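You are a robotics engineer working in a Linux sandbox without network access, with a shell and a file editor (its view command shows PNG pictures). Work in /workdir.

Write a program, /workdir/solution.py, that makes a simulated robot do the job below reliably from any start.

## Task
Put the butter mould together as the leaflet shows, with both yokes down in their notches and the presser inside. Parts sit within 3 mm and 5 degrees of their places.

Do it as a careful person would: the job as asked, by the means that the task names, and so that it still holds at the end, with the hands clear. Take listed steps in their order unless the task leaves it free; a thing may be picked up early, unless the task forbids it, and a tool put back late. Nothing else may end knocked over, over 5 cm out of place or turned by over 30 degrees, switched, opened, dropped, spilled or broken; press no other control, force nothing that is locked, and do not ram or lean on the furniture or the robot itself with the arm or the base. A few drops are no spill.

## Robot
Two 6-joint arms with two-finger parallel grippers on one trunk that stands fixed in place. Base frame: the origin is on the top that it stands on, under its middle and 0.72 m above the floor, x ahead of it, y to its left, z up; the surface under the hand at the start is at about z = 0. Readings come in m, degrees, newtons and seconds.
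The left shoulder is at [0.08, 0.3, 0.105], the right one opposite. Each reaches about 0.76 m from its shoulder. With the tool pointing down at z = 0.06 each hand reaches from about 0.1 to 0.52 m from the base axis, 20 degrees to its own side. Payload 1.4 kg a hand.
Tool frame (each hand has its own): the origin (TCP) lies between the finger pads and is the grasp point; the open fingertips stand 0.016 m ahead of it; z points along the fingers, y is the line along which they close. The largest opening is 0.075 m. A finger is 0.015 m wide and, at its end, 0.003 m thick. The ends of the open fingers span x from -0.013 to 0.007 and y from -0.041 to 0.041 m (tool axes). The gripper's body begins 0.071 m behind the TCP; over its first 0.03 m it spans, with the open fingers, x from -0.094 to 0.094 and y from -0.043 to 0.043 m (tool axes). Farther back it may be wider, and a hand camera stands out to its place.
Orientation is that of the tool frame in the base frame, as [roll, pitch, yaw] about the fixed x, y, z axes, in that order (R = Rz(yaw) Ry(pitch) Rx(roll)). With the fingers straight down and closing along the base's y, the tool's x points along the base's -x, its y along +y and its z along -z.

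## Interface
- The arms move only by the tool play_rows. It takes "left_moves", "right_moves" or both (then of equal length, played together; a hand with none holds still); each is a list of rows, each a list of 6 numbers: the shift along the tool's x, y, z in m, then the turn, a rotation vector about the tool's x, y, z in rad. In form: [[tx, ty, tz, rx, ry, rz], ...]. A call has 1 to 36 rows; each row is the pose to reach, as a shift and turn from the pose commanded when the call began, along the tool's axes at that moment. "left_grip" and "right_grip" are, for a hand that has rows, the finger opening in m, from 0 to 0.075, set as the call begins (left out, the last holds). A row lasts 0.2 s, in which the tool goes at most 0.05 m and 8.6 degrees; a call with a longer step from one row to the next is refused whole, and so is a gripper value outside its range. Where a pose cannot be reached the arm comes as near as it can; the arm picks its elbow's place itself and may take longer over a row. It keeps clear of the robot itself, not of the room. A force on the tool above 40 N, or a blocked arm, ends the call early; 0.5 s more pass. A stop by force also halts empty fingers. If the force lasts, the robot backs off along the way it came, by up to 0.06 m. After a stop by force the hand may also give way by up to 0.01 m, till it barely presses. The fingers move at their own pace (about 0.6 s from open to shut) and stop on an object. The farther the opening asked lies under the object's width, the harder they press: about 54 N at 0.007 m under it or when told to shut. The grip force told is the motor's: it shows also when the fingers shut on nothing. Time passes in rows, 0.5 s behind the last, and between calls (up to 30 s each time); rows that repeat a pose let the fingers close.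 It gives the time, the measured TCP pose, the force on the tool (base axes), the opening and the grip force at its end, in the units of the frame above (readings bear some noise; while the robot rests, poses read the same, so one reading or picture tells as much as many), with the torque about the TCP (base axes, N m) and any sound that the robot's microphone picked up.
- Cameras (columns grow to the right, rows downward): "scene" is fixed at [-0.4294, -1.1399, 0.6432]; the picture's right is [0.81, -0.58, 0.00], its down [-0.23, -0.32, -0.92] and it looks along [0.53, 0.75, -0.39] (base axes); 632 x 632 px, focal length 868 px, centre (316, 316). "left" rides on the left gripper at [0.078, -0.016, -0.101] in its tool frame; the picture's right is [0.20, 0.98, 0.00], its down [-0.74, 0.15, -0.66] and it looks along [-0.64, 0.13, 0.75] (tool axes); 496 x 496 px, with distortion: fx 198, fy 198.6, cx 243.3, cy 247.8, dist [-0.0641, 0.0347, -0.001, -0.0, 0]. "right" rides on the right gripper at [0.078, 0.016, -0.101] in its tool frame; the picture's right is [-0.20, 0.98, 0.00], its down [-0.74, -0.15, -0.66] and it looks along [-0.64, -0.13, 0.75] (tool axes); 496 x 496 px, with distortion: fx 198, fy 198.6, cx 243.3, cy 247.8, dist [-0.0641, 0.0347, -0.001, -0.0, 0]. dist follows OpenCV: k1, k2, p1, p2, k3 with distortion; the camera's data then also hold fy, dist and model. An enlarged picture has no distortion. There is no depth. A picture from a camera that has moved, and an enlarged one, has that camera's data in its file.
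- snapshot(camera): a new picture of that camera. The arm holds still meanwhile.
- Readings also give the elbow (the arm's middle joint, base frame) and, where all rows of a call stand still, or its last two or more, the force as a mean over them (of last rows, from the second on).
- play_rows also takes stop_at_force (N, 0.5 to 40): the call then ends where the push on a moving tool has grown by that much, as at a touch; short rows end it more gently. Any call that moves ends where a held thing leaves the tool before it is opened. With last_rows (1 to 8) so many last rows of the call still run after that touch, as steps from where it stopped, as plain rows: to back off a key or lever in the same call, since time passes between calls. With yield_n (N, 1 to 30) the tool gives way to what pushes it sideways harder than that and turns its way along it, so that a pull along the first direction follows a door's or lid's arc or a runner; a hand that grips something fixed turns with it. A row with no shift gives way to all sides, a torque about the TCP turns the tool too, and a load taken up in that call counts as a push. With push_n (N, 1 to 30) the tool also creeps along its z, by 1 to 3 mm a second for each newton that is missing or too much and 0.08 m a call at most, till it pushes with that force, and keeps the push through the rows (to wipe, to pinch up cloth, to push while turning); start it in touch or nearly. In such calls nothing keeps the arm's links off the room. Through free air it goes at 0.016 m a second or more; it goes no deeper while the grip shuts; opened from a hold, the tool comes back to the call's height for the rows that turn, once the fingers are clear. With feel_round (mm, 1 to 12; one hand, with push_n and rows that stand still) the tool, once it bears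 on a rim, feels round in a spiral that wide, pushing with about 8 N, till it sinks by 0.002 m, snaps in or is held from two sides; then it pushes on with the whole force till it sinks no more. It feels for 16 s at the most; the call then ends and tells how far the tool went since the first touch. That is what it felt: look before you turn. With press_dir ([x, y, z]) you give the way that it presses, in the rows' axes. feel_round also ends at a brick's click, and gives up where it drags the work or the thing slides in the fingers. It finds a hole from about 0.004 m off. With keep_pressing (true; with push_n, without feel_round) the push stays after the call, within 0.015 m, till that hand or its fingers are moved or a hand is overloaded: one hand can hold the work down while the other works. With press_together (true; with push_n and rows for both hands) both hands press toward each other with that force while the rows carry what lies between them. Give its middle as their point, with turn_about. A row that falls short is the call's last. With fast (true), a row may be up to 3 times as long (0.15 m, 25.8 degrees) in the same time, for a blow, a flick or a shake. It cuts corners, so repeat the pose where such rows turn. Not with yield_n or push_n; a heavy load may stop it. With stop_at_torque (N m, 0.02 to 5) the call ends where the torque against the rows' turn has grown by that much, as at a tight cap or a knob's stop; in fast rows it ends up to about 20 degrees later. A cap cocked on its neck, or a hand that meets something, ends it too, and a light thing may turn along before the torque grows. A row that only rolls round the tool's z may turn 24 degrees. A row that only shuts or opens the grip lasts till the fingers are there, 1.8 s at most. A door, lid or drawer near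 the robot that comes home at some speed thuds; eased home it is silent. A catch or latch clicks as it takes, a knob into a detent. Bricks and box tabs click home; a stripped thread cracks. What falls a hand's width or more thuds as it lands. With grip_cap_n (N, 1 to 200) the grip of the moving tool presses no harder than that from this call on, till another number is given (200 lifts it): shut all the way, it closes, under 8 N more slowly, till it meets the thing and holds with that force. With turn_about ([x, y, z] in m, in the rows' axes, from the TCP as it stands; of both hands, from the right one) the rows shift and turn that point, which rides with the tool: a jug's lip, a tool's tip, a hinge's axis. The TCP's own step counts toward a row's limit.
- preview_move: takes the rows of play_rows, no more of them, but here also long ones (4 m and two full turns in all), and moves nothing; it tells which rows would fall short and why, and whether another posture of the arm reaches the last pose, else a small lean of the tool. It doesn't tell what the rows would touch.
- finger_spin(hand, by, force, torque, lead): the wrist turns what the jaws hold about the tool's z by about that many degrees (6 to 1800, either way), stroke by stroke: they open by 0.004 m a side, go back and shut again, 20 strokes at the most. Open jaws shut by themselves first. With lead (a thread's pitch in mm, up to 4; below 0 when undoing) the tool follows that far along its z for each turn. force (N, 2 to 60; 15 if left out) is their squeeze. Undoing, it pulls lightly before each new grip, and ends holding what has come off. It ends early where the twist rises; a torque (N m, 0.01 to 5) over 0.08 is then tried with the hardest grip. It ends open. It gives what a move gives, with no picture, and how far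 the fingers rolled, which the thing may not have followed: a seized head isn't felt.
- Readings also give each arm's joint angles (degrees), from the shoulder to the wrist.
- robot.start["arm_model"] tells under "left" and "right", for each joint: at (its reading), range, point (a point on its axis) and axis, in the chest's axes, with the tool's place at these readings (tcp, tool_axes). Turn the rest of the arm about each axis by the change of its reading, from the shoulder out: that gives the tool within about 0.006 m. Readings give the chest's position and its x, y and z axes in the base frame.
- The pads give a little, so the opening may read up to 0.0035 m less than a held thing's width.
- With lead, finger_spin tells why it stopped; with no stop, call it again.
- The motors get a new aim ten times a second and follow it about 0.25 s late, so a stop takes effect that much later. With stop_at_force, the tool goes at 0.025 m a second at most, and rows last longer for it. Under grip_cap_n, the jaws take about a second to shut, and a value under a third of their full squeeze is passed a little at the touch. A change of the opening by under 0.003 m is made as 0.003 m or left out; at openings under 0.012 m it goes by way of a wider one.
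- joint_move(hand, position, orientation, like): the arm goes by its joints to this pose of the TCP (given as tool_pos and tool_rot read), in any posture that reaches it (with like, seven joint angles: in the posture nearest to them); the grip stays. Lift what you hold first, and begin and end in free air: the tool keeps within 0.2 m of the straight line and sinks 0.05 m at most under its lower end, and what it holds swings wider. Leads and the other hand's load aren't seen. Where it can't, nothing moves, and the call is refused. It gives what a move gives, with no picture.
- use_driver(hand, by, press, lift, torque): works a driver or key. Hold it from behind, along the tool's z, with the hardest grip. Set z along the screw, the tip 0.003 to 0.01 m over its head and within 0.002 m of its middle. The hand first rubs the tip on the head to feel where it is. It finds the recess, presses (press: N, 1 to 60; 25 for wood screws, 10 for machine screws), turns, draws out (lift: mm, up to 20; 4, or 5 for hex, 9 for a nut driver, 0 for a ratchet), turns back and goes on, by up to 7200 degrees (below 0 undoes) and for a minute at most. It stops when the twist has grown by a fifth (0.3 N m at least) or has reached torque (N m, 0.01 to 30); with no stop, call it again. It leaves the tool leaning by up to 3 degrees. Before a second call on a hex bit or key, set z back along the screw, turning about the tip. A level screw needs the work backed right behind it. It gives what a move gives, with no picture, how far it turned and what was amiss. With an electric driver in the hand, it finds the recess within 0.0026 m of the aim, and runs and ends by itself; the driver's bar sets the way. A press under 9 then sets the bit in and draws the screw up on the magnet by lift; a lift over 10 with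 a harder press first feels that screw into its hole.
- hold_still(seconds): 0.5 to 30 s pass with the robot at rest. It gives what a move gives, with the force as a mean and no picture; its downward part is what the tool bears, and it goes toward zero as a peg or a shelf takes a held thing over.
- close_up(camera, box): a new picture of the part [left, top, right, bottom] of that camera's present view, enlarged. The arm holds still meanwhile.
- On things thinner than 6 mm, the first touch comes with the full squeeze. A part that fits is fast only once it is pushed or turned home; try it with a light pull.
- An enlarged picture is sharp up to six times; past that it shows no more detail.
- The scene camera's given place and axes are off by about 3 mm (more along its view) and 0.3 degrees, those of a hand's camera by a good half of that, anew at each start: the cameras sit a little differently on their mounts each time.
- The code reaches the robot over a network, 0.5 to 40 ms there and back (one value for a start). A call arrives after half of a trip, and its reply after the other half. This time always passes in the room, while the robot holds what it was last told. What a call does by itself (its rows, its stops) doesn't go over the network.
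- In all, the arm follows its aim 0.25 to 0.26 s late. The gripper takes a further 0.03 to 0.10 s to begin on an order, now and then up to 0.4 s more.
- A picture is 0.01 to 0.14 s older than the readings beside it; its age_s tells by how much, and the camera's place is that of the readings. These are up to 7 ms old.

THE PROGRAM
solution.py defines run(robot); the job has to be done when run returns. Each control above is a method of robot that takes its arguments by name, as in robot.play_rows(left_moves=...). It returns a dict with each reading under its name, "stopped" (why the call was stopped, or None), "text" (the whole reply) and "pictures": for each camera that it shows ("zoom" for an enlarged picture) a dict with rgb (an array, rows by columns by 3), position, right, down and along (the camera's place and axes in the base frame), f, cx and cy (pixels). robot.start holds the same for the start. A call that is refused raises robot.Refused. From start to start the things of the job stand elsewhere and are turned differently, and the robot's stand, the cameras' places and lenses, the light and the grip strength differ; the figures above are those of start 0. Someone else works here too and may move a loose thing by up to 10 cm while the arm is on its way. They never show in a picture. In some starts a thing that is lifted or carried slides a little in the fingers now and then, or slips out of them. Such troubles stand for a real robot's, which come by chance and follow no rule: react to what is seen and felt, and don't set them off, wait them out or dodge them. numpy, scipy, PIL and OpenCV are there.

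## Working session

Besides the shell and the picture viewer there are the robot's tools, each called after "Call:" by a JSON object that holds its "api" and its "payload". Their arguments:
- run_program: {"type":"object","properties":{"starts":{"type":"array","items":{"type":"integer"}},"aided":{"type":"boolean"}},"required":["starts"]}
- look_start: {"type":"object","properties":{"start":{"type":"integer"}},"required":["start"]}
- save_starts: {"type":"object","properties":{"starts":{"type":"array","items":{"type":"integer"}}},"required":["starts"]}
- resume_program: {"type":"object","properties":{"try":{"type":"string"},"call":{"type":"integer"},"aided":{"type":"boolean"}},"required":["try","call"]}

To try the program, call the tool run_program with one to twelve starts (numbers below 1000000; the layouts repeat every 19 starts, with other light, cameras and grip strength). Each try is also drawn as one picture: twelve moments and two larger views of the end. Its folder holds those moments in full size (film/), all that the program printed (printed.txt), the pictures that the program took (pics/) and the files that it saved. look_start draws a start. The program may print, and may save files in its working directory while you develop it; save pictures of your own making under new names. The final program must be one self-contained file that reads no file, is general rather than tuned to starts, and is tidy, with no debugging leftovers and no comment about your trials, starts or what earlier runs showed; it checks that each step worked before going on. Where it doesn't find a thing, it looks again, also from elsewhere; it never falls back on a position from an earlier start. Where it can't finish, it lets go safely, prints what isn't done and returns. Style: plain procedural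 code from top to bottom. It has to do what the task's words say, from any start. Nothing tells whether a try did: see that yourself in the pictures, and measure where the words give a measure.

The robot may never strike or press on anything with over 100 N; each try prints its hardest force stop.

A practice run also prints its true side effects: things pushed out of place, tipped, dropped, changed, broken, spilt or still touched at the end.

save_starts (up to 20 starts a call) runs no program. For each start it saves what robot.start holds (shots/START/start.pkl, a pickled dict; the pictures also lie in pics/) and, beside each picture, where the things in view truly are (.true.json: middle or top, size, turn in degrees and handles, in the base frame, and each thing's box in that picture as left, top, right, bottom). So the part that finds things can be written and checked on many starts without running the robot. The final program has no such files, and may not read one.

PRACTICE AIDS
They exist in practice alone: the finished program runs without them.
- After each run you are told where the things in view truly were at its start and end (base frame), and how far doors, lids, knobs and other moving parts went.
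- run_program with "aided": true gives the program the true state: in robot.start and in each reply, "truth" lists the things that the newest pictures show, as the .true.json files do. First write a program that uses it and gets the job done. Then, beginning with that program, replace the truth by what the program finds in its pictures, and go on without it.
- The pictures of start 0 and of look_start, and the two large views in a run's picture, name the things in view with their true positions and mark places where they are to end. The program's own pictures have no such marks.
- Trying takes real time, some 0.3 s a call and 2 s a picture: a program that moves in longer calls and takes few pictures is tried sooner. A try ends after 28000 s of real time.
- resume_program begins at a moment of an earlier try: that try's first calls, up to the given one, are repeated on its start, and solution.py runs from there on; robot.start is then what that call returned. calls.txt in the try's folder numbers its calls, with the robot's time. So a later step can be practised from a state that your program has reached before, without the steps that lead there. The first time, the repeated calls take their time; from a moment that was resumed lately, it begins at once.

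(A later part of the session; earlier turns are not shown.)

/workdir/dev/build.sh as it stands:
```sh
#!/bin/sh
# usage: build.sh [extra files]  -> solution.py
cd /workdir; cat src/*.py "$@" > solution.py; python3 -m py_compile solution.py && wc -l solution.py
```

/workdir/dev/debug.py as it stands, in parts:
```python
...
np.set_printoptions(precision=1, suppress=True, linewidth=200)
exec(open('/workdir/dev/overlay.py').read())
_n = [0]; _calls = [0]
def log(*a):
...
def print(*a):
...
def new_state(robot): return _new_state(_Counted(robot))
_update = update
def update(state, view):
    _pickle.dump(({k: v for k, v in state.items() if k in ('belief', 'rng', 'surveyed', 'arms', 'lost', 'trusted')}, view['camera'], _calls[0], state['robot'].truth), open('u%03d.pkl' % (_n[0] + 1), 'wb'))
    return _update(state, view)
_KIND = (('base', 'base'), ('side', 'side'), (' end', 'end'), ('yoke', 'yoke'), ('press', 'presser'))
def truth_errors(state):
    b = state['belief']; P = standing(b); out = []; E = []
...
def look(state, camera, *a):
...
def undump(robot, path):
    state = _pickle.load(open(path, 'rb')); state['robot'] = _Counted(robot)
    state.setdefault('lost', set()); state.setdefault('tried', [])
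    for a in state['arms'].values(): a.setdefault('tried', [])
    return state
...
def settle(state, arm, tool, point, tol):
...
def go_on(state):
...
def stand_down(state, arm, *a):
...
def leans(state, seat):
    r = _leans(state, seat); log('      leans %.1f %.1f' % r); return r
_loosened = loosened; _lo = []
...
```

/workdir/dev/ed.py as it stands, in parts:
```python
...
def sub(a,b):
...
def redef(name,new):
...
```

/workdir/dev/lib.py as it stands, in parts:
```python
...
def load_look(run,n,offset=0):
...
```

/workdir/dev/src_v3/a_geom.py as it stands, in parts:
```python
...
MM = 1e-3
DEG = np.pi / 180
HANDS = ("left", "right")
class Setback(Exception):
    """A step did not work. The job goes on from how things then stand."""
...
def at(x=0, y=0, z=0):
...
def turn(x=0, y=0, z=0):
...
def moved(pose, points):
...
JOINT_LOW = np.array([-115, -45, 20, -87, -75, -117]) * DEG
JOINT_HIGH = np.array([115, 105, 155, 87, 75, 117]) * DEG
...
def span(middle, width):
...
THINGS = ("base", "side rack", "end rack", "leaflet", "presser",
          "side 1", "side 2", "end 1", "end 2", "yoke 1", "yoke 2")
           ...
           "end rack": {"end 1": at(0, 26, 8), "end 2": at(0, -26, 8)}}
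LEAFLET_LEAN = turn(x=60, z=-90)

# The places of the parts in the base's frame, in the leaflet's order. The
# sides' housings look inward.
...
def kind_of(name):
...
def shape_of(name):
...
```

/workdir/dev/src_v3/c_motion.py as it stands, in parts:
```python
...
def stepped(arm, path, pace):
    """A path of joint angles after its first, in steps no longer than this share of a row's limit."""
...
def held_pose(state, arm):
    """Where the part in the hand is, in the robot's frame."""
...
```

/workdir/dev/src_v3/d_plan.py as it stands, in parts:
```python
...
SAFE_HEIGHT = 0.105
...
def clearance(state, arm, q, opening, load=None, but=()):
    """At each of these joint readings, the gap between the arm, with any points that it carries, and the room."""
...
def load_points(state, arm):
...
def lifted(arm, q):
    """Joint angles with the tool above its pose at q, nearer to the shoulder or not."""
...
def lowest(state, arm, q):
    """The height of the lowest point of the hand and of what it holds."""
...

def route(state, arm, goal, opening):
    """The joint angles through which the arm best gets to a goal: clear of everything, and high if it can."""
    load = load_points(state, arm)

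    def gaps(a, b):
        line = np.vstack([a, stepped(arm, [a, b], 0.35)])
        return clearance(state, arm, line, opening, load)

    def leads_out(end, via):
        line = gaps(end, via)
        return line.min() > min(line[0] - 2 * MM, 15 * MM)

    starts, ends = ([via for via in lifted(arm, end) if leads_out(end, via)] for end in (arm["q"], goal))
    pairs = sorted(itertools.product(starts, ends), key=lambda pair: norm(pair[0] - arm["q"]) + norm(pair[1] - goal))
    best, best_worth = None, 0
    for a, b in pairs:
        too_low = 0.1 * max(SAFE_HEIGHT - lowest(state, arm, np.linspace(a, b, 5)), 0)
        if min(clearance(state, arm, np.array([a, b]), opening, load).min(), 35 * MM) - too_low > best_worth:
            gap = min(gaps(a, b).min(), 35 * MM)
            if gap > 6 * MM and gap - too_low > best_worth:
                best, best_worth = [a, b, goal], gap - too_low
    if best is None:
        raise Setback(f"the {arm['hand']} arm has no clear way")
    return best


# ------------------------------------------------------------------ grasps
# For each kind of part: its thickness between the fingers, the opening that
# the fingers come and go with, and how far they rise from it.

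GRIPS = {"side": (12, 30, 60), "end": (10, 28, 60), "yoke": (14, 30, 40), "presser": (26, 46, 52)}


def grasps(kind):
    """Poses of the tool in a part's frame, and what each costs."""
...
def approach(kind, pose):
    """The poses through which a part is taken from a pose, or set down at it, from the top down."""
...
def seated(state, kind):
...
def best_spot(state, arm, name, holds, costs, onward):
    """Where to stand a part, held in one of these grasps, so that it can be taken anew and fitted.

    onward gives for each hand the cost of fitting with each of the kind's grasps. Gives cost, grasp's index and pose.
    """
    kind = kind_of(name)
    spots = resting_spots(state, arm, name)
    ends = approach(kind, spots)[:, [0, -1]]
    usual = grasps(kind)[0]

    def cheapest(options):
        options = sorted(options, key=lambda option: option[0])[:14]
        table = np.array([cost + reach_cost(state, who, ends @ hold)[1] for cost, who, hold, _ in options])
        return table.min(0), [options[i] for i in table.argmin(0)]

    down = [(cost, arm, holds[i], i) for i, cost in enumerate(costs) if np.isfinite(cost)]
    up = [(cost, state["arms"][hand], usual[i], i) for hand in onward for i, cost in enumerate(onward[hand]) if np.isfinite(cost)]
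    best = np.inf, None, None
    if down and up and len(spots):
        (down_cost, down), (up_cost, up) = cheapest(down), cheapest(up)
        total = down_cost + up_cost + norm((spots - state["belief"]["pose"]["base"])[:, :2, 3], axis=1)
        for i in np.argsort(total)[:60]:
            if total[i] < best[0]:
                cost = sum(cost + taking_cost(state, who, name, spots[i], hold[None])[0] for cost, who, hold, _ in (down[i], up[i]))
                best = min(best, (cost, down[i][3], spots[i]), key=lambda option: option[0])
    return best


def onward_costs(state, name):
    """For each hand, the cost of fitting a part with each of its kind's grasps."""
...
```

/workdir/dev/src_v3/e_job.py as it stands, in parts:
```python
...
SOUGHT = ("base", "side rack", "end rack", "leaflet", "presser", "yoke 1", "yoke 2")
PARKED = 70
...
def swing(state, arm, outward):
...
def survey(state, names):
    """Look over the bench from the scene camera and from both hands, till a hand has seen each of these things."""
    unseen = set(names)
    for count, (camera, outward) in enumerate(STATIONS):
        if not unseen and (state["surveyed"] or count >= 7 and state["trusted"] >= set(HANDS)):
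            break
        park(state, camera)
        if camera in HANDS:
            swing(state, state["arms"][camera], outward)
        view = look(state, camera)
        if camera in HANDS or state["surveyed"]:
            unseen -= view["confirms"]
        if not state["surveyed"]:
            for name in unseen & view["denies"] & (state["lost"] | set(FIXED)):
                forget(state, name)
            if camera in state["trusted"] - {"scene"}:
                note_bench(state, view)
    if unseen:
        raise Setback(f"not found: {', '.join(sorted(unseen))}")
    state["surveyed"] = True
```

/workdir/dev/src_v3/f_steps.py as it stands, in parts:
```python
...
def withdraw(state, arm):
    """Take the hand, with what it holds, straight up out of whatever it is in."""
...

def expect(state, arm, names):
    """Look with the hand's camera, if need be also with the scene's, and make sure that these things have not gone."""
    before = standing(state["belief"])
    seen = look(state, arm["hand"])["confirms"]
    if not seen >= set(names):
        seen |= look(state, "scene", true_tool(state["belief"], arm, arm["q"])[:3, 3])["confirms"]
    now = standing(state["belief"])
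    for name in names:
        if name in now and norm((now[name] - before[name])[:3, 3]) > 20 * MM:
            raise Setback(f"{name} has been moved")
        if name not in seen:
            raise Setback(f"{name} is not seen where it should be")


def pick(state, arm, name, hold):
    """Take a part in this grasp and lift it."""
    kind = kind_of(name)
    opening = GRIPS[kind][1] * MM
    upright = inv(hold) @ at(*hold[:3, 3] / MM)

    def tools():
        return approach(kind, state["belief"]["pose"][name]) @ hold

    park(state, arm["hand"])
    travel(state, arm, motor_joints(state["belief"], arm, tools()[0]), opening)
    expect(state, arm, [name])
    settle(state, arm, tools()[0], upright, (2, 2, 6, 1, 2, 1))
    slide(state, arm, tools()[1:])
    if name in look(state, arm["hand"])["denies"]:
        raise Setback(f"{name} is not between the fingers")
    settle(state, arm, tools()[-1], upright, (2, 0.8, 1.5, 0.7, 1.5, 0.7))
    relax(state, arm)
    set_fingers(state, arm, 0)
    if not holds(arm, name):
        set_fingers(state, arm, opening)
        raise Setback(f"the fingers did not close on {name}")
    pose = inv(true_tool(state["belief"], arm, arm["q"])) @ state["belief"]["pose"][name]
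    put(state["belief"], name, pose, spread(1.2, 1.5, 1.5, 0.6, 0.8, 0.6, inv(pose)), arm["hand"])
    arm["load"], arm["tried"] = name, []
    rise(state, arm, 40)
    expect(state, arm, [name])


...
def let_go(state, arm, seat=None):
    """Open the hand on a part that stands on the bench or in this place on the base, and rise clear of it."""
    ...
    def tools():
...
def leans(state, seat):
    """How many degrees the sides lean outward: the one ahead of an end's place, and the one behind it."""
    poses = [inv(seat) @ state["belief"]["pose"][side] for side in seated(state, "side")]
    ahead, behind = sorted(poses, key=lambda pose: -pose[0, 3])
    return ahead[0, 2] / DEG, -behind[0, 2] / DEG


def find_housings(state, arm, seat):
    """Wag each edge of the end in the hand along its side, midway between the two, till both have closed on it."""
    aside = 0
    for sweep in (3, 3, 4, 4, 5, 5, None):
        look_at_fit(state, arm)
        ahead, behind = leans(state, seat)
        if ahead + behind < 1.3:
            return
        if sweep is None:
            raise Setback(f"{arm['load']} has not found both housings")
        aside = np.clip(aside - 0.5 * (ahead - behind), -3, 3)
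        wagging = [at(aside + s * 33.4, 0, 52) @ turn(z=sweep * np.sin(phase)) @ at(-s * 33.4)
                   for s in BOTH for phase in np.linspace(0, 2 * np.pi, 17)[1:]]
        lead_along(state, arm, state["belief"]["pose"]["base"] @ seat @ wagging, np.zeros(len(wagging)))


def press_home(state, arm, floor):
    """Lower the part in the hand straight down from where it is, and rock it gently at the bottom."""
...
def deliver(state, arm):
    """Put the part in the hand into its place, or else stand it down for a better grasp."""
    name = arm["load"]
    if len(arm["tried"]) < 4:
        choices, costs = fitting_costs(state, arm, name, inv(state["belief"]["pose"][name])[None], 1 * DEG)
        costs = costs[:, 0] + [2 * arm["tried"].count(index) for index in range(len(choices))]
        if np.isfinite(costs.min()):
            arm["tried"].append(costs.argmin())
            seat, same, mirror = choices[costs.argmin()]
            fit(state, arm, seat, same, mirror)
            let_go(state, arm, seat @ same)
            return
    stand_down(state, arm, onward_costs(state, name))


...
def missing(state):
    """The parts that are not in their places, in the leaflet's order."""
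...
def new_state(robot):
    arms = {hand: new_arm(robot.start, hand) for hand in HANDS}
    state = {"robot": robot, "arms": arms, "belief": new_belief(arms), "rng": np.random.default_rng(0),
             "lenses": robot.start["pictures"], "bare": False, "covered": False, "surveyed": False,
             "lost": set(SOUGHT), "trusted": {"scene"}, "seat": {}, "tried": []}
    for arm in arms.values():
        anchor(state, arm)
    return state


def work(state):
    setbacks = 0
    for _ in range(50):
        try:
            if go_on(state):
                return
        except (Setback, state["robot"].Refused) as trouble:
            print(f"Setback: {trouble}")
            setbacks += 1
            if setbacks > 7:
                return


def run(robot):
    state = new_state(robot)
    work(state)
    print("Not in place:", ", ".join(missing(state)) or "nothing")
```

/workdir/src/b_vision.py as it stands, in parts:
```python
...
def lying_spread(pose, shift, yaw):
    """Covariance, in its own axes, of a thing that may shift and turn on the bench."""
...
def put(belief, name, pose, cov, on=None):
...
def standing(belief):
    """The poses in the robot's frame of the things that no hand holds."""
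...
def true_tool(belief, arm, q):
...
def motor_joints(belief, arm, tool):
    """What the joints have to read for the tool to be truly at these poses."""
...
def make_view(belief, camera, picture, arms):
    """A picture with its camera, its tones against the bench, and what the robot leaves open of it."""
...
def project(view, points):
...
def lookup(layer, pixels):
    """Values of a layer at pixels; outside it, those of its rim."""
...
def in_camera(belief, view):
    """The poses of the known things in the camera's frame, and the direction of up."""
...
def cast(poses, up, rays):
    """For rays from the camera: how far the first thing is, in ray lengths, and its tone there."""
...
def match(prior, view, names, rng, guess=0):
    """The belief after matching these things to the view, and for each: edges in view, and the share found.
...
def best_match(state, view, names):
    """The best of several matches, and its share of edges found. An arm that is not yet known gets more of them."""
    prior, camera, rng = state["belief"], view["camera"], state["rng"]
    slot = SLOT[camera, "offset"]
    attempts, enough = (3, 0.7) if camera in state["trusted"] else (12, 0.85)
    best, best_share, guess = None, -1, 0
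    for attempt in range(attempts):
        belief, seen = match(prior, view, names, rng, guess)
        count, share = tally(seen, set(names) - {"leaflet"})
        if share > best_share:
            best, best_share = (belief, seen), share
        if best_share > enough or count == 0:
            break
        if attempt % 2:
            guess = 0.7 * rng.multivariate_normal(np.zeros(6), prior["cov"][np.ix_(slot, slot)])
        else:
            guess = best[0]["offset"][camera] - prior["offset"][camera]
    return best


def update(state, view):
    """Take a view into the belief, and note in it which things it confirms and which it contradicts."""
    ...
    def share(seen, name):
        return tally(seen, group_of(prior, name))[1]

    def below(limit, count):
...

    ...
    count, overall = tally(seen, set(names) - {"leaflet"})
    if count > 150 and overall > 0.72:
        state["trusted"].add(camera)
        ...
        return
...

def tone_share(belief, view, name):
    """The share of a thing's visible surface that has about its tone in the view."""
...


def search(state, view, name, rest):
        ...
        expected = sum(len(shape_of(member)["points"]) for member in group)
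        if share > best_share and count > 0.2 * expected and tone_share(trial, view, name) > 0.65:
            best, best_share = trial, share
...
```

```bash
cd /workdir; cat > /tmp/e.py <<'EOF'
import sys; sys.path.insert(0,'/workdir/dev')
from ed import *
sub('if count > 150 and overall > 0.72:','if count > 200 and overall > 0.8:')
sub('''    """The best of several matches, and its share of edges found. An arm that is not yet known gets more of them."""''','''    """The best of several matches. The camera of an arm whose errors are not yet known gets more of them."""''')
sub('''    if unseen:
        raise Setback(f"not found: {', '.join(sorted(unseen))}")
    state["surveyed"] = True''','''    if unseen:
        raise Setback(f"not found: {', '.join(sorted(unseen))}")
    if not state["trusted"] >= set(HANDS):
        raise Setback("the pictures of a hand's camera could not be matched")
    state["surveyed"] = True''')
redef('route','''
def route(state, arm, goal, opening):
    """The joint angles through which the arm best gets to a goal: clear of everything, and high if it can."""
    load = load_points(state, arm)

    def gaps(a, b):
        line = np.vstack([a, stepped(arm, [a, b], 0.35)])
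        return clearance(state, arm, line, opening, load)

    def leads_out(end, via):
        line = gaps(end, via)
        return line.min() > min(line[0] - 2 * MM, 15 * MM)

    def best_of(paths):
        best, best_worth = None, 0
        for path in paths:
            legs = list(zip(path[:-1], path[1:]))
            too_low = 0.1 * max(SAFE_HEIGHT - min(lowest(state, arm, np.linspace(a, b, 5)) for a, b in legs), 0)
            if min(clearance(state, arm, np.array(path), opening, load).min(), 35 * MM) - too_low > best_worth:
                gap = min(35 * MM, *(gaps(a, b).min() for a, b in legs))
                if gap > 6 * MM and gap - too_low > best_worth:
                    best, best_worth = [*path, goal], gap - too_low
        return best

    starts, ends = ([via for via in lifted(arm, end) if leads_out(end, via)] for end in (arm["q"], goal))
    pairs = sorted(itertools.product(starts, ends), key=lambda pair: norm(pair[0] - arm["q"]) + norm(pair[1] - goal))
    detours = ((a, ((a + b) / 2 + state["rng"].normal(size=6) * 15 * DEG).clip(JOINT_LOW, JOINT_HIGH), b)
               for a, b in itertools.islice(itertools.cycle(pairs), 300))
    path = best_of(pairs) or best_of(detours)
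    if not path:
        raise Setback(f"the {arm['hand']} arm has no clear way")
    return path
''')
EOF
python3 /tmp/e.py; cat > /tmp/t.py <<'EOF'
exec(open('dev/lib.py').read())
st=pickle.load(open('runs/018_start8/st223.pkl','rb')); arm=st['arms']['left']; name=arm['load']
print(np.degrees(arm['q']), held_pose(st,arm)[:3,3])
c,_,spot=best_spot(st,arm,name,inv(st['belief']['pose'][name])[None],[0],onward_costs(st,name)); print(c,spot[:3,3],np.degrees(np.arctan2(spot[1,0],spot[0,0])))
goal=motor_joints(st['belief'],arm,(approach('yoke',spot)@inv(st['belief']['pose'][name]))[1]); print(np.degrees(goal))
t=time.time(); p=route(st,arm,goal,arm['width']); print(np.degrees(p).round(),time.time()-t)
load=load_points(st,arm)
for a,b in zip([arm['q'],*p[:-1]],p): print((clearance(st,arm,np.vstack([a,stepped(arm,[a,b],.35)]),arm['width'],load)*1e3).round())
for n,p in standing(st['belief']).items(): print(n,(p[:3,3]*1e3).round())
EOF
python3 /tmp/t.py
```

```text
[-74.88 -23.83 118.19  81.88   1.97  72.58] [0.14 0.16 0.1 ]
1.0951002586515224 [0.18 0.03 0.  ] 80.0
[-72.59  13.9  101.16  60.64   1.16  28.88]
[[-75. -22. 110.  85.   2.  73.]
 [-58.  -3.  92.  84.  -0.  51.]
 [-73.   5.  89.  82.   1.  28.]
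 [-73.  14. 101.  61.   1.  29.]] 0.47333335876464844
[30. 30. 30. 30.]
[30. 32. 36. 37. 39. 39. 39. 38. 39. 43. 48. 55. 62. 65. 65.]
[65. 65. 65. 59. 51. 42. 32.]
[32. 35. 38. 39. 39. 39. 39. 26.]
base [ 321. -139.    0.]
side rack [343.  99.   0.]
side 1 [ 289. -156.   12.]
side 2 [ 353. -122.   12.]
end rack [ 334. -352.    0.]
end 1 [ 349. -192.   12.]
end 2 [293. -86.  12.]
leaflet [567. -82.   0.]
presser [ 338. -535.    0.]
yoke 1 [ 358. -208.   57.]
```

```bash
cd /workdir; cat > dev/t_face.py <<'EOF'
import sys,re
exec(open('dev/lib.py').read())
for run in sys.argv[1:]:
    L=open('runs/%s/log.txt'%run).read().split('\n'); todo=[]
    for i,l in enumerate(L):
        if l.startswith('TAKE side'):
            ns=[int(x.split()[1]) for x in L[i:i+9] if x.startswith('  look')][:3]; todo+=[(n,l[5:11]) for n in ns]
    out=[]
    for n,name in todo:
        st,cam,pic,truth=load_look(run,n)
        view=make_view(st['belief'],cam,pic,st['arms']); rng=np.random.default_rng(0)
        b,_=match(st['belief'],view,[x for x in st['belief']['pose'] if x!='leaflet'],rng)
        t=copy.deepcopy(b); t['pose'][name]=t['pose'][name]@turn(z=180)
        r=[match(x,view,[name],rng)[1][name] for x in (b,t)]
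        out.append('%s %d/%.2f %d/%.2f'%(cam[0],*r[0],*r[1]))
    print(run,' | '.join(out))
EOF
python3 dev/t_face.py 017_start2 017_start3 017_start5 018_start6 018_start7 018_start8 018_start9 018_start10 018_start11
python3 - <<'EOF'
import json,glob
for d in sorted(glob.glob('/workdir/shots/*'),key=lambda x:int(x.split('/')[-1])):
    T={}
    for f in glob.glob(d+'/pics/*.true.json'):
        j=json.load(open(f)); j=j if isinstance(j,list) else j.get('things',j)
        for t in j: T[(t['name'],round(t['centre'][0],2),round(t['centre'][1],2))]=t
    print(d[15:],' '.join('%s(%d,%d,%d)'%(t['name'].split()[-1][:4],t['centre'][0]*100,t['centre'][1]*100,t['yaw']) for k,t in sorted(T.items()) if 'crock' not in k[0] and 'leaf' not in k[0]))
EOF
```

```text
017_start2 r 193/0.96 213/0.79 | r 224/0.78 234/0.68 | r 146/0.92 150/0.79 | l 318/0.90 272/0.79 | l 174/0.90 157/0.77 | l 164/0.99 152/0.86 | r 325/0.86 294/0.70 | r 228/0.85 209/0.73 | r 163/0.99 154/0.84
017_start3 r 239/0.97 264/0.78 | r 157/0.94 175/0.77 | r 152/1.00 164/0.84 | l 320/0.90 274/0.78 | l 228/0.80 205/0.66 | l 160/0.99 155/0.85 | r 351/0.78 327/0.67 | r 236/0.86 220/0.73 | r 165/1.00 154/0.86
017_start5 l 300/0.93 257/0.78 | l 186/0.85 161/0.76 | l 167/1.00 155/0.86 | l 212/0.90 204/0.72 | l 193/0.77 171/0.65 | l 187/0.90 171/0.78
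018_start6 r 268/0.97 296/0.80 | r 178/0.87 202/0.69 | r 153/0.97 160/0.82 | l 307/0.94 268/0.78 | l 201/0.85 184/0.67 | l 164/0.99 155/0.86 | r 245/0.80 247/0.64 | r 224/0.76 212/0.67 | r 171/1.00 159/0.86
018_start7 r 235/0.93 276/0.79 | r 160/0.91 179/0.75 | r 153/1.00 164/0.85 | l 302/0.88 269/0.74 | l 195/0.89 175/0.77 | l 168/1.00 157/0.87 | r 347/0.87 316/0.75 | r 261/0.82 243/0.71 | r 176/0.99 164/0.85
018_start8 l 222/0.91 193/0.75 | l 211/0.75 181/0.70 | l 134/0.94 132/0.79 | r 303/0.41 269/0.32 | s 140/0.94 142/0.80 | r 187/0.79 165/0.57
018_start9 l 305/0.90 275/0.78 | l 180/0.90 161/0.79 | l 170/1.00 159/0.87 | l 201/0.95 197/0.77 | l 167/0.89 149/0.77 | l 163/0.99 153/0.86 | r 289/0.82 273/0.71 | r 263/0.83 247/0.71 | r 166/0.98 159/0.86
018_start10 r 211/0.94 226/0.75 | r 160/0.90 178/0.72 | r 153/1.00 165/0.85 | r 273/0.84 254/0.70 | r 123/0.69 113/0.45 | r 107/0.93 93/0.68
018_start11 r 176/0.93 204/0.78 | r 56/0.95 63/0.89 | r 124/0.83 124/0.82 | l 325/0.91 282/0.80 | l 170/0.87 152/0.76 | l 165/1.00 153/0.88 | r 358/0.88 316/0.72 | r 225/0.79 200/0.65 | r 166/0.94 154/0.79
0 pres(24,-50,112) base(35,-10,51) end(27,-38,-90) end(27,-33,-90) side(29,6,0) side(29,11,0) yoke(25,26,98) yoke(45,16,-36)
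1 pres(41,-10,25) base(37,5,-180) end(32,-23,-90) end(32,-18,-90) side(34,21,0) side(34,26,0) yoke(14,5,87) yoke(32,37,-76)
2 pres(30,-48,-167) base(29,-20,-135) end(32,-38,-90) end(32,-33,-90) side(34,6,0) side(34,11,0) yoke(16,18,124) yoke(34,-2,-122)
3 pres(53,-46,65) base(27,-18,-140) end(32,-48,-90) end(32,-43,-90) side(34,-3,0) side(34,1,0) yoke(31,8,-107) yoke(48,12,-144)
4 pres(43,-40,112) base(34,-15,-122) end(27,-43,-90) end(27,-38,-90) side(29,1,0) side(29,6,0) yoke(27,15,98) yoke(26,27,53)
5 pres(23,-40,47) base(23,2,15) end(32,-23,-90) end(32,-18,-90) side(34,21,0) side(34,26,0) yoke(21,34,89) yoke(44,-3,-179)
6 pres(34,-58,72) base(39,-18,-129) end(32,-43,-90) end(32,-38,-90) side(34,1,0) side(34,6,0) yoke(34,12,95) yoke(47,23,111)
7 pres(32,-57,-160) base(25,-21,164) end(27,-48,-90) end(27,-43,-90) side(29,-3,0) side(29,1,0) yoke(34,20,-80) yoke(39,-9,74)
8 pres(32,-54,92) base(31,-15,117) end(32,-38,-90) end(32,-33,-90) side(34,6,0) side(34,11,0) yoke(14,16,-57) yoke(44,24,-61)
9 pres(43,-15,92) base(23,-6,-161) end(32,-33,-90) end(32,-28,-90) side(34,11,0) side(34,16,0) yoke(30,33,131) yoke(33,25,-76)
10 pres(34,-62,8) base(35,-27,-55) end(27,-48,-90) end(27,-43,-90) side(29,-3,0) side(29,1,0) yoke(22,15,-179) yoke(39,7,-76)
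11 pres(24,-54,-10) base(42,-13,175) end(32,-33,-90) end(32,-28,-90) side(34,11,0) side(34,16,0) yoke(21,-3,84) yoke(35,26,176)
12 pres(30,-37,55) base(38,0,-29) end(32,-23,-90) end(32,-18,-90) side(34,21,0) side(34,26,0) yoke(13,43,82) yoke(32,37,-25)
13 pres(38,-37,-35) base(31,0,126) end(32,-23,-90) end(32,-18,-90) side(34,21,0) side(34,26,0) yoke(24,15,77) yoke(40,41,63)
14 pres(28,-62,40) base(27,-24,-62) end(27,-48,-90) end(27,-43,-90) side(29,-3,0) side(29,1,0) yoke(24,16,-2) yoke(46,-1,41)
15 pres(19,-52,-127) base(28,-9,18) end(27,-38,-90) end(27,-33,-90) side(29,6,0) side(29,11,0) yoke(16,20,3) yoke(35,19,-100)
16 base(25,-12,70) end(32,-33,-90) end(32,-28,-90) side(34,11,0) side(34,16,0) yoke(28,23,41) yoke(43,35,-101)
17 pres(29,-60,-2) base(38,-18,-90) end(32,-43,-90) end(32,-38,-90) side(34,1,0) side(34,6,0) yoke(14,16,30) yoke(39,30,-176)
18 pres(19,-43,39) base(24,-11,148) end(32,-33,-90) end(32,-28,-90) side(34,11,0) side(34,16,0) yoke(27,31,-28) yoke(43,-9,-175)
```

```bash
cd /workdir; cat > /tmp/e.py <<'EOF'
import sys; sys.path.insert(0,'/workdir/dev')
from ed import *
redef('tone_share','''
def tone_share(belief, view, name, box):
    """The share of what should show of a thing, within a box in its frame, that has about its tone in the view."""
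    poses, up = in_camera(belief, view)
    rays = moved(poses[name], np.random.default_rng(0).uniform(*box.T, size=(400, 3)))
    reach, tone = cast(poses, up, rays)
    mine = np.isfinite(reach) & (cast({name: poses[name]}, up, rays)[0] <= reach) & lookup(view["open"], project(view, rays))
    error = np.abs(lookup(view["tones"], project(view, rays[mine])) - tone[mine])
    return (error < [0.6, 0.35]).all(1).sum() / max(mine.sum(), 40)
''')
sub('tone_share(trial, view, name) > 0.65','tone_share(trial, view, name, shape_of(name)["bounds"]) > 0.65')
sub('''LEAFLET_LEAN = turn(x=60, z=-90)
''','''LEAFLET_LEAN = turn(x=60, z=-90)
KNOB = np.array([span(0, 14), span(0, 14), [78, 94]]) * MM
''')
EOF
python3 /tmp/e.py; cat > /tmp/t.py <<'EOF'
exec(open('dev/lib.py').read())
for run in ('018_start6','018_start7','018_start9','018_start10','018_start11','017_start5'):
    out=[]
    for f in sorted(glob.glob('runs/%s/u*.pkl'%run))[-12:]:
        n=int(f[-7:-4]); st,cam,pic,truth=load_look(run,n)
        if st['belief']['on']['presser']!='base': continue
        view=make_view(st['belief'],cam,pic,st['arms']); update(st,view); b=copy.deepcopy(st['belief']); b['pose']['presser']=at(25,0,0)@b['pose']['presser']
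        out.append('%d%s %.2f (%.2f)'%(n,cam[0],tone_share(st['belief'],view,'presser',KNOB),tone_share(b,view,'presser',KNOB)))
    print(run,*out,sep=' | ')
EOF
python3 /tmp/t.py
```

```text
018_start6 | 125r 0.88 (1.00) | 126s 0.69 (0.00) | 127s 1.00 (0.10)
018_start7 | 90r 1.00 (0.83) | 91s 0.91 (0.88) | 92s 0.93 (0.93)
018_start9 | 88r 1.00 (0.17) | 89s 0.98 (0.06) | 90s 0.98 (0.04)
018_start10 | 84r 0.97 (1.00) | 85s 0.15 (0.00) | 86s 0.00 (0.00) | 87l 0.00 (0.00) | 88l 0.00 (0.00) | 89l 0.00 (0.00) | 90r 1.00 (0.77) | 91r 1.00 (0.38) | 92r 1.00 (0.83) | 93s 0.00 (0.00)
018_start11 | 92r 0.85 (0.93) | 93s 0.00 (0.00) | 94s 1.00 (0.01) | 95s 1.00 (0.16)Traceback (most recent call last):
  File "/tmp/t.py", line 7, in <module>
    view=make_view(st['belief'],cam,pic,st['arms']); update(st,view); b=copy.deepcopy(st['belief']); b['pose']['presser']=at(25,0,0)@b['pose']['presser']
                                                     ~~~~~~^^^^^^^^^
  File "src", line 673, in update
  File "src", line 646, in best_match
KeyError: 'trusted'
```

```bash
cd /workdir; cat > /tmp/e.py <<'EOF'
import sys; sys.path.insert(0,'/workdir/dev')
from ed import *
sub('''    update(state, view)
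    loose =''','''    update(state, view)
    # In the mould the presser's plate lies in shadow, so its knob has to show that it is there.
    if seated(state, "presser") and tone_share(state["belief"], view, "presser", KNOB) > 0.75:
        view["confirms"].add("presser")
    loose =''')
redef('expect','''
def expect(state, arm, names):
    """Look with the hand's camera, if need be also with the scene's, and make sure that these things have not gone."""
    before = standing(state["belief"])
    view = look(state, arm["hand"])
    seen = set(view["confirms"])
    if not seen >= set(names):
        seen |= look(state, "scene", true_tool(state["belief"], arm, arm["q"])[:3, 3])["confirms"]
    now = standing(state["belief"])
    for name in names:
        if name in now and norm((now[name] - before[name])[:3, 3]) > 20 * MM:
            raise Setback(f"{name} has been moved")
        if name not in seen:
            raise Setback(f"{name} is not seen where it should be")
    return view


def check_housings(state, view, name):
    """Make sure that a side has its housings on the face that is believed; if not, turn it round in the belief."""
    turned = copy.deepcopy(state["belief"])
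    turned["pose"][name] = turned["pose"][name] @ turn(z=180)
    as_believed, as_turned = (match(belief, view, [name], state["rng"])[1][name][1] for belief in (state["belief"], turned))
    if as_turned > max(as_believed + 0.06, 0.75):
        put(state["belief"], name, turned["pose"][name], lying_spread(np.eye(4), 2, 1))
        raise Setback(f"{name} faces the other way")
''')
sub('''    expect(state, arm, [name])
    settle(state, arm, tools()[0], upright''','''    view = expect(state, arm, [name])
    if kind == "side":
        check_housings(state, view, name)
    settle(state, arm, tools()[0], upright''')
sub('''        aside = np.clip(aside - 0.5 * (ahead - behind), -3, 3)''','''        aside = np.clip(aside - np.clip(0.5 * (ahead - behind), -1.2, 1.2), -2.5, 2.5)''')
sub('''        costs = costs[:, 0] + [2 * arm["tried"].count(index) for index in range(len(choices))]
''','''        costs = costs[:, 0] + [2 * arm["tried"].count(index) for index in range(len(choices))]
        if kind_of(name) == "yoke":
            # The first leg draws its side upright; the second needs its side to be so already.
            costs += [0.4 * max(leans(state, seat)[mirror[0] > 0], 0) for seat, _, mirror in choices]
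''')
sub('''        total = down_cost + up_cost + norm((spots - state["belief"]["pose"]["base"])[:, :2, 3], axis=1)
''','''        total = down_cost + up_cost + norm((spots - state["belief"]["pose"]["base"])[:, :2, 3], axis=1)
        total += state["setbacks"] * state["rng"].random(len(spots))
''')
sub('''    """How many degrees the sides lean outward: the one ahead of an end's place, and the one behind it."""''','''    """How many degrees the sides lean outward: the one ahead of a place across the mould, and the one behind it."""''')
sub('''"lost": set(SOUGHT), "trusted": {"scene"}, "seat": {}, "tried": []}''','''"lost": set(SOUGHT), "trusted": {"scene"}, "seat": {}, "tried": [], "setbacks": 0}''')
redef('work','''
def work(state):
    """Go on step by step, till all is done or setbacks keep coming without any gain."""
    fewest = len(THINGS)
    for _ in range(90):
        try:
            if go_on(state):
                return True
        except (Setback, state["robot"].Refused) as trouble:
            print(f"Setback: {trouble}")
            state["setbacks"] += 1
        if len(missing(state)) < fewest:
            fewest, state["setbacks"] = len(missing(state)), 0
        if state["setbacks"] > 7:
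            break
    return False


def put_away(state, arm):
    """Stand what the hand holds on the bench; failing that, lower it where it is till it touches, and let go."""
    try:
        withdraw(state, arm)
        stand_down(state, arm, {arm["hand"]: grasps(kind_of(arm["load"]))[1]})
    except (Setback, state["robot"].Refused):
        if arm["load"]:
            press_home(state, arm, 0)
            let_go(state, arm)


def give_up(state):
    """Leave the bench safely, with empty hands."""
    for arm in state["arms"].values():
        try:
            if arm["load"]:
                put_away(state, arm)
            withdraw(state, arm)
            swing(state, arm, PARKED)
        except (Setback, state["robot"].Refused) as trouble:
            print(f"Setback: {trouble}")
''')
redef('run','''
def run(robot):
    state = new_state(robot)
    if work(state):
        print("The mould is put together.")
    else:
        give_up(state)
        print("Not done:", ", ".join(missing(state)) or "the last check of the mould")
''')
EOF
python3 /tmp/e.py; sed -i "s/    state.setdefault('lost', set()); state.setdefault('tried', \[\])/    state.setdefault('lost', set()); state.setdefault('tried', []); state.setdefault('setbacks', 0)/" dev/debug.py; sed -i "s/^    r = _leans(state, seat); log('      leans %.1f %.1f' % r); return r/    r = _leans(state, seat)\n    if _seat[0]: log('      leans %.1f %.1f' % r)\n    return r/" dev/debug.py; sh dev/build.sh dev/debug.py
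```

```text
1809 solution.py
```

Call:
{"api": "run_program", "payload": {"starts": [12,13,14,15,16,17,18,19,20], "aided": true}}

```text
start 12: the program ran to its end; ended at 538 s after 310 calls; force stops 0; side effects: none; picture: runs/019_start12/film.png
truly, at the start (base frame, m): carved mould base middle [0.386, -0.007, 0.011], turned -29.0 degrees; mould side middle [0.345, 0.268, 0.046], turned 0.0 degrees; mould end middle [0.325, -0.184, 0.046], turned -90.0 degrees; mould yoke middle [0.138, 0.438, 0.019], turned 82.0 degrees; mould side middle [0.345, 0.212, 0.046], turned 0.0 degrees; mould end middle [0.325, -0.236, 0.046], turned -90.0 degrees; mould yoke middle [0.326, 0.374, 0.019], turned -25.0 degrees; butter presser middle [0.303, -0.376, 0.05], turned 55.0 degrees; butter crock middle [0.695, -0.46, 0.045], turned -90.0 degrees; cream crock middle [0.685, 0.5, 0.075], turned -90.0 degrees; leaflet middle [0.675, 0.05, 0.133], turned -95.0 degrees
truly, at the end (base frame, m): carved mould base middle [0.383, -0.009, 0.011], turned -29.0 degrees; mould side middle [0.4, 0.022, 0.05], turned -29.0 degrees; mould end middle [0.435, -0.039, 0.05], turned -29.0 degrees; mould yoke middle [0.315, 0.029, 0.076], turned 151.0 degrees; mould side middle [0.365, -0.041, 0.05], turned 151.0 degrees; mould end middle [0.33, 0.02, 0.05], turned -29.0 degrees; mould yoke middle [0.45, -0.047, 0.076], turned 151.0 degrees; butter presser middle [0.381, -0.01, 0.072], turned 151.0 degrees
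[310] The mould is put together.

start 13: the program ran to its end; ended at 517 s after 286 calls; force stops 0; side effects: none; picture: runs/019_start13/film.png
truly, at the start (base frame, m): carved mould base middle [0.317, 0.002, 0.011], turned 126.0 degrees; mould side middle [0.345, 0.268, 0.046], turned 0.0 degrees; mould end middle [0.325, -0.184, 0.046], turned -90.0 degrees; mould yoke middle [0.408, 0.413, 0.019], turned 63.0 degrees; mould side middle [0.345, 0.212, 0.046], turned 0.0 degrees; mould end middle [0.325, -0.236, 0.046], turned -90.0 degrees; mould yoke middle [0.247, 0.159, 0.019], turned 77.0 degrees; butter presser middle [0.389, -0.37, 0.05], turned -35.0 degrees; leaflet middle [0.652, -0.102, 0.133], turned -79.0 degrees; butter crock middle [0.695, -0.46, 0.045], turned -90.0 degrees; cream crock middle [0.685, 0.5, 0.075], turned -90.0 degrees
truly, at the end (base frame, m): carved mould base middle [0.315, 0.002, 0.011], turned 125.0 degrees; mould side middle [0.285, -0.019, 0.05], turned 125.0 degrees; mould end middle [0.281, 0.051, 0.05], turned -55.0 degrees; mould yoke middle [0.359, -0.062, 0.076], turned -55.0 degrees; mould side middle [0.345, 0.022, 0.05], turned -55.0 degrees; mould end middle [0.349, -0.048, 0.05], turned -55.0 degrees; mould yoke middle [0.271, 0.066, 0.076], turned 125.0 degrees; butter presser middle [0.315, 0.002, 0.072], turned -56.0 degrees
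[189] Setback: yoke 1 did not go home
[286] The mould is put together.

start 14: the program ran to its end; ended at 532 s after 286 calls; force stops 0; side effects: none; picture: runs/019_start14/film.png
truly, at the start (base frame, m): carved mould base middle [0.27, -0.248, 0.011], turned -62.0 degrees; mould side middle [0.295, 0.018, 0.046], turned 0.0 degrees; mould end middle [0.275, -0.434, 0.046], turned -90.0 degrees; mould yoke middle [0.464, -0.013, 0.019], turned 41.0 degrees; mould side middle [0.295, -0.038, 0.046], turned 0.0 degrees; mould end middle [0.275, -0.486, 0.046], turned -90.0 degrees; mould yoke middle [0.24, 0.162, 0.019], turned -2.0 degrees; butter presser middle [0.286, -0.626, 0.05], turned 40.0 degrees; leaflet middle [0.576, -0.383, 0.133], turned -90.0 degrees; cream crock middle [0.635, 0.25, 0.075], turned -90.0 degrees
truly, at the end (base frame, m): carved mould base middle [0.271, -0.249, 0.011], turned -63.0 degrees; mould side middle [0.238, -0.266, 0.05], turned 117.0 degrees; mould end middle [0.243, -0.195, 0.05], turned -63.0 degrees; mould yoke middle [0.235, -0.179, 0.076], turned -63.0 degrees; mould side middle [0.302, -0.233, 0.05], turned -63.0 degrees; mould end middle [0.297, -0.303, 0.05], turned -63.0 degrees; mould yoke middle [0.305, -0.318, 0.076], turned -63.0 degrees; butter presser middle [0.269, -0.248, 0.072], turned 117.0 degrees
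[152] Setback: end 1 has not found both housings
[286] The mould is put together.

start 15: the program ran to its end; ended at 697 s after 339 calls; force stops 0; side effects: none; picture: runs/019_start15/film.png
truly, at the start (base frame, m): carved mould base middle [0.28, -0.092, 0.011], turned 18.0 degrees; mould side middle [0.295, 0.118, 0.046], turned 0.0 degrees; mould end middle [0.275, -0.334, 0.046], turned -90.0 degrees; mould yoke middle [0.358, 0.193, 0.019], turned -100.0 degrees; mould side middle [0.295, 0.062, 0.046], turned 0.0 degrees; mould end middle [0.275, -0.386, 0.046], turned -90.0 degrees; mould yoke middle [0.164, 0.209, 0.019], turned 3.0 degrees; butter presser middle [0.192, -0.525, 0.05], turned -127.0 degrees; leaflet middle [0.589, -0.188, 0.133], turned -97.0 degrees; cream crock middle [0.635, 0.35, 0.075], turned -90.0 degrees; butter crock middle [0.645, -0.61, 0.045], turned -90.0 degrees
truly, at the end (base frame, m): carved mould base middle [0.283, -0.091, 0.011], turned 17.0 degrees; mould side middle [0.293, -0.126, 0.05], turned -163.0 degrees; mould end middle [0.34, -0.075, 0.05], turned 17.0 degrees; mould yoke middle [0.355, 0.215, 0.007], turned -119.0 degrees; mould side middle [0.273, -0.057, 0.05], turned 17.0 degrees; mould end middle [0.225, -0.109, 0.05], turned 17.0 degrees; mould yoke middle [0.375, 0.231, 0.027], turned 30.0 degrees; butter presser middle [0.192, -0.525, 0.05], turned -127.0 degrees
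[180]   !! play_rows stopped in row 5 (left hand): the held thing left the tool; the commanded pose is now the measured one ['heard: thud']
[181] Setback: yoke 2 has left the fingers
[240] Setback: not found: yoke 2
[244] Setback: yoke 1 is not seen where it should be
[279] Setback: not found: yoke 2
[312] Setback: not found: yoke 2
[319] Setback: yoke 1 is not between the fingers
[330] Setback: yoke 2 has been moved
[336] Setback: yoke 2 is not seen where it should be
[339] Not done: yoke 1, yoke 2, presser

start 16: the program ran to its end; ended at 473 s after 273 calls; force stops 0; side effects: none; picture: runs/019_start16/film.png
truly, at the start (base frame, m): carved mould base middle [0.254, -0.126, 0.011], turned 70.0 degrees; mould side middle [0.345, 0.168, 0.046], turned 0.0 degrees; mould end middle [0.325, -0.284, 0.046], turned -90.0 degrees; mould yoke middle [0.287, 0.232, 0.019], turned 41.0 degrees; mould side middle [0.345, 0.112, 0.046], turned 0.0 degrees; mould end middle [0.325, -0.336, 0.046], turned -90.0 degrees; mould yoke middle [0.438, 0.356, 0.019], turned -101.0 degrees; leaflet middle [0.559, -0.221, 0.133], turned -72.0 degrees; cream crock middle [0.685, 0.4, 0.075], turned -90.0 degrees; butter crock middle [0.695, -0.56, 0.045], turned -90.0 degrees
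truly, at the end (base frame, m): carved mould base middle [0.252, -0.128, 0.011], turned 69.0 degrees; mould side middle [0.218, -0.115, 0.05], turned 69.0 degrees; mould end middle [0.273, -0.072, 0.05], turned -111.0 degrees; mould yoke middle [0.224, -0.201, 0.076], turned -111.0 degrees; mould side middle [0.286, -0.141, 0.05], turned -111.0 degrees; mould end middle [0.23, -0.184, 0.05], turned -111.0 degrees; mould yoke middle [0.279, -0.055, 0.076], turned -110.0 degrees; butter presser middle [0.251, -0.128, 0.072], turned -111.0 degrees
[273] The mould is put together.

start 17: the program ran to its end; ended at 529 s after 300 calls; force stops 0; side effects: none; picture: runs/019_start17/film.png
truly, at the start (base frame, m): carved mould base middle [0.388, -0.18, 0.011], turned -90.0 degrees; mould side middle [0.345, 0.068, 0.046], turned 0.0 degrees; mould end middle [0.325, -0.384, 0.046], turned -90.0 degrees; mould yoke middle [0.141, 0.16, 0.019], turned 30.0 degrees; mould side middle [0.345, 0.012, 0.046], turned 0.0 degrees; mould end middle [0.325, -0.436, 0.046], turned -90.0 degrees; mould yoke middle [0.393, 0.306, 0.019], turned -176.0 degrees; butter presser middle [0.296, -0.609, 0.05], turned -2.0 degrees; leaflet middle [0.623, -0.203, 0.133], turned -86.0 degrees; cream crock middle [0.685, 0.3, 0.075], turned -90.0 degrees
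truly, at the end (base frame, m): carved mould base middle [0.385, -0.182, 0.011], turned -90.0 degrees; mould side middle [0.421, -0.182, 0.05], turned -90.0 degrees; mould end middle [0.384, -0.242, 0.05], turned -91.0 degrees; mould yoke middle [0.385, -0.104, 0.076], turned -91.0 degrees; mould side middle [0.349, -0.181, 0.05], turned 90.0 degrees; mould end middle [0.385, -0.121, 0.05], turned -90.0 degrees; mould yoke middle [0.384, -0.26, 0.076], turned -91.0 degrees; butter presser middle [0.384, -0.182, 0.072], turned 89.0 degrees
[300] The mould is put together.

start 18: the program ran to its end; ended at 457 s after 258 calls; force stops 0; side effects: none; picture: runs/019_start18/film.png
truly, at the start (base frame, m): carved mould base middle [0.24, -0.111, 0.011], turned 148.0 degrees; mould side middle [0.345, 0.168, 0.046], turned 0.0 degrees; mould end middle [0.325, -0.284, 0.046], turned -90.0 degrees; mould yoke middle [0.438, -0.097, 0.019], turned -175.0 degrees; mould side middle [0.345, 0.112, 0.046], turned 0.0 degrees; mould end middle [0.325, -0.336, 0.046], turned -90.0 degrees; mould yoke middle [0.277, 0.319, 0.019], turned -28.0 degrees; butter presser middle [0.197, -0.433, 0.05], turned 39.0 degrees; leaflet middle [0.625, -0.122, 0.133], turned -75.0 degrees; cream crock middle [0.685, 0.4, 0.075], turned -90.0 degrees; butter crock middle [0.695, -0.56, 0.045], turned -90.0 degrees
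truly, at the end (base frame, m): carved mould base middle [0.232, -0.105, 0.011], turned 149.0 degrees; mould side middle [0.25, -0.074, 0.05], turned -31.0 degrees; mould end middle [0.18, -0.074, 0.05], turned -31.0 degrees; mould yoke middle [0.165, -0.065, 0.076], turned 149.0 degrees; mould side middle [0.212, -0.136, 0.05], turned 149.0 degrees; mould end middle [0.282, -0.137, 0.05], turned -31.0 degrees; mould yoke middle [0.297, -0.146, 0.076], turned 149.0 degrees; butter presser middle [0.231, -0.105, 0.072], turned 149.0 degrees
[32] Setback: side 1 is not seen where it should be
[37] Setback: side 1 is not seen where it should be
[258] The mould is put together.

start 19: the program ran to its end; ended at 519 s after 295 calls; force stops 0; side effects: none; picture: runs/019_start19/film.png
truly, at the start (base frame, m): carved mould base middle [0.352, -0.102, 0.011], turned 51.0 degrees; mould side middle [0.295, 0.118, 0.046], turned 0.0 degrees; mould end middle [0.275, -0.334, 0.046], turned -90.0 degrees; mould yoke middle [0.455, 0.16, 0.019], turned -36.0 degrees; mould side middle [0.295, 0.062, 0.046], turned 0.0 degrees; mould end middle [0.275, -0.386, 0.046], turned -90.0 degrees; mould yoke middle [0.257, 0.264, 0.019], turned 98.0 degrees; butter presser middle [0.248, -0.505, 0.05], turned 112.0 degrees; leaflet middle [0.608, -0.203, 0.133], turned -96.0 degrees; cream crock middle [0.635, 0.35, 0.075], turned -90.0 degrees; butter crock middle [0.645, -0.61, 0.045], turned -90.0 degrees
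truly, at the end (base frame, m): carved mould base middle [0.351, -0.102, 0.011], turned 51.0 degrees; mould side middle [0.379, -0.125, 0.05], turned -129.0 degrees; mould end middle [0.312, -0.148, 0.05], turned -129.0 degrees; mould yoke middle [0.4, -0.042, 0.076], turned -129.0 degrees; mould side middle [0.323, -0.079, 0.05], turned 51.0 degrees; mould yoke middle [0.301, -0.162, 0.076], turned 51.0 degrees; butter presser middle [0.349, -0.102, 0.072], turned -129.0 degrees
[295] The mould is put together.

start 20: the program ran to its end; ended at 468 s after 268 calls; force stops 0; side effects: none; picture: runs/019_start20/film.png
truly, at the start (base frame, m): carved mould base middle [0.379, 0.052, 0.011], turned -180.0 degrees; mould side middle [0.345, 0.268, 0.046], turned 0.0 degrees; mould end middle [0.325, -0.184, 0.046], turned -90.0 degrees; mould yoke middle [0.325, 0.373, 0.019], turned -76.0 degrees; mould side middle [0.345, 0.212, 0.046], turned 0.0 degrees; mould end middle [0.325, -0.236, 0.046], turned -90.0 degrees; mould yoke middle [0.148, 0.054, 0.019], turned 87.0 degrees; butter presser middle [0.412, -0.105, 0.05], turned 25.0 degrees; butter crock middle [0.695, -0.46, 0.045], turned -90.0 degrees; leaflet middle [0.669, 0.058, 0.133], turned -88.0 degrees; cream crock middle [0.685, 0.5, 0.075], turned -90.0 degrees
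truly, at the end (base frame, m): carved mould base middle [0.379, 0.05, 0.011], turned 179.0 degrees; mould side middle [0.379, 0.086, 0.05], turned -1.0 degrees; mould end middle [0.319, 0.05, 0.05], turned -1.0 degrees; mould yoke middle [0.301, 0.051, 0.076], turned 179.0 degrees; mould side middle [0.378, 0.013, 0.05], turned 179.0 degrees; mould end middle [0.439, 0.048, 0.05], turned -1.0 degrees; mould yoke middle [0.457, 0.048, 0.076], turned 179.0 degrees; butter presser middle [0.378, 0.049, 0.072], turned -2.0 degrees
[268] The mould is put together.
```

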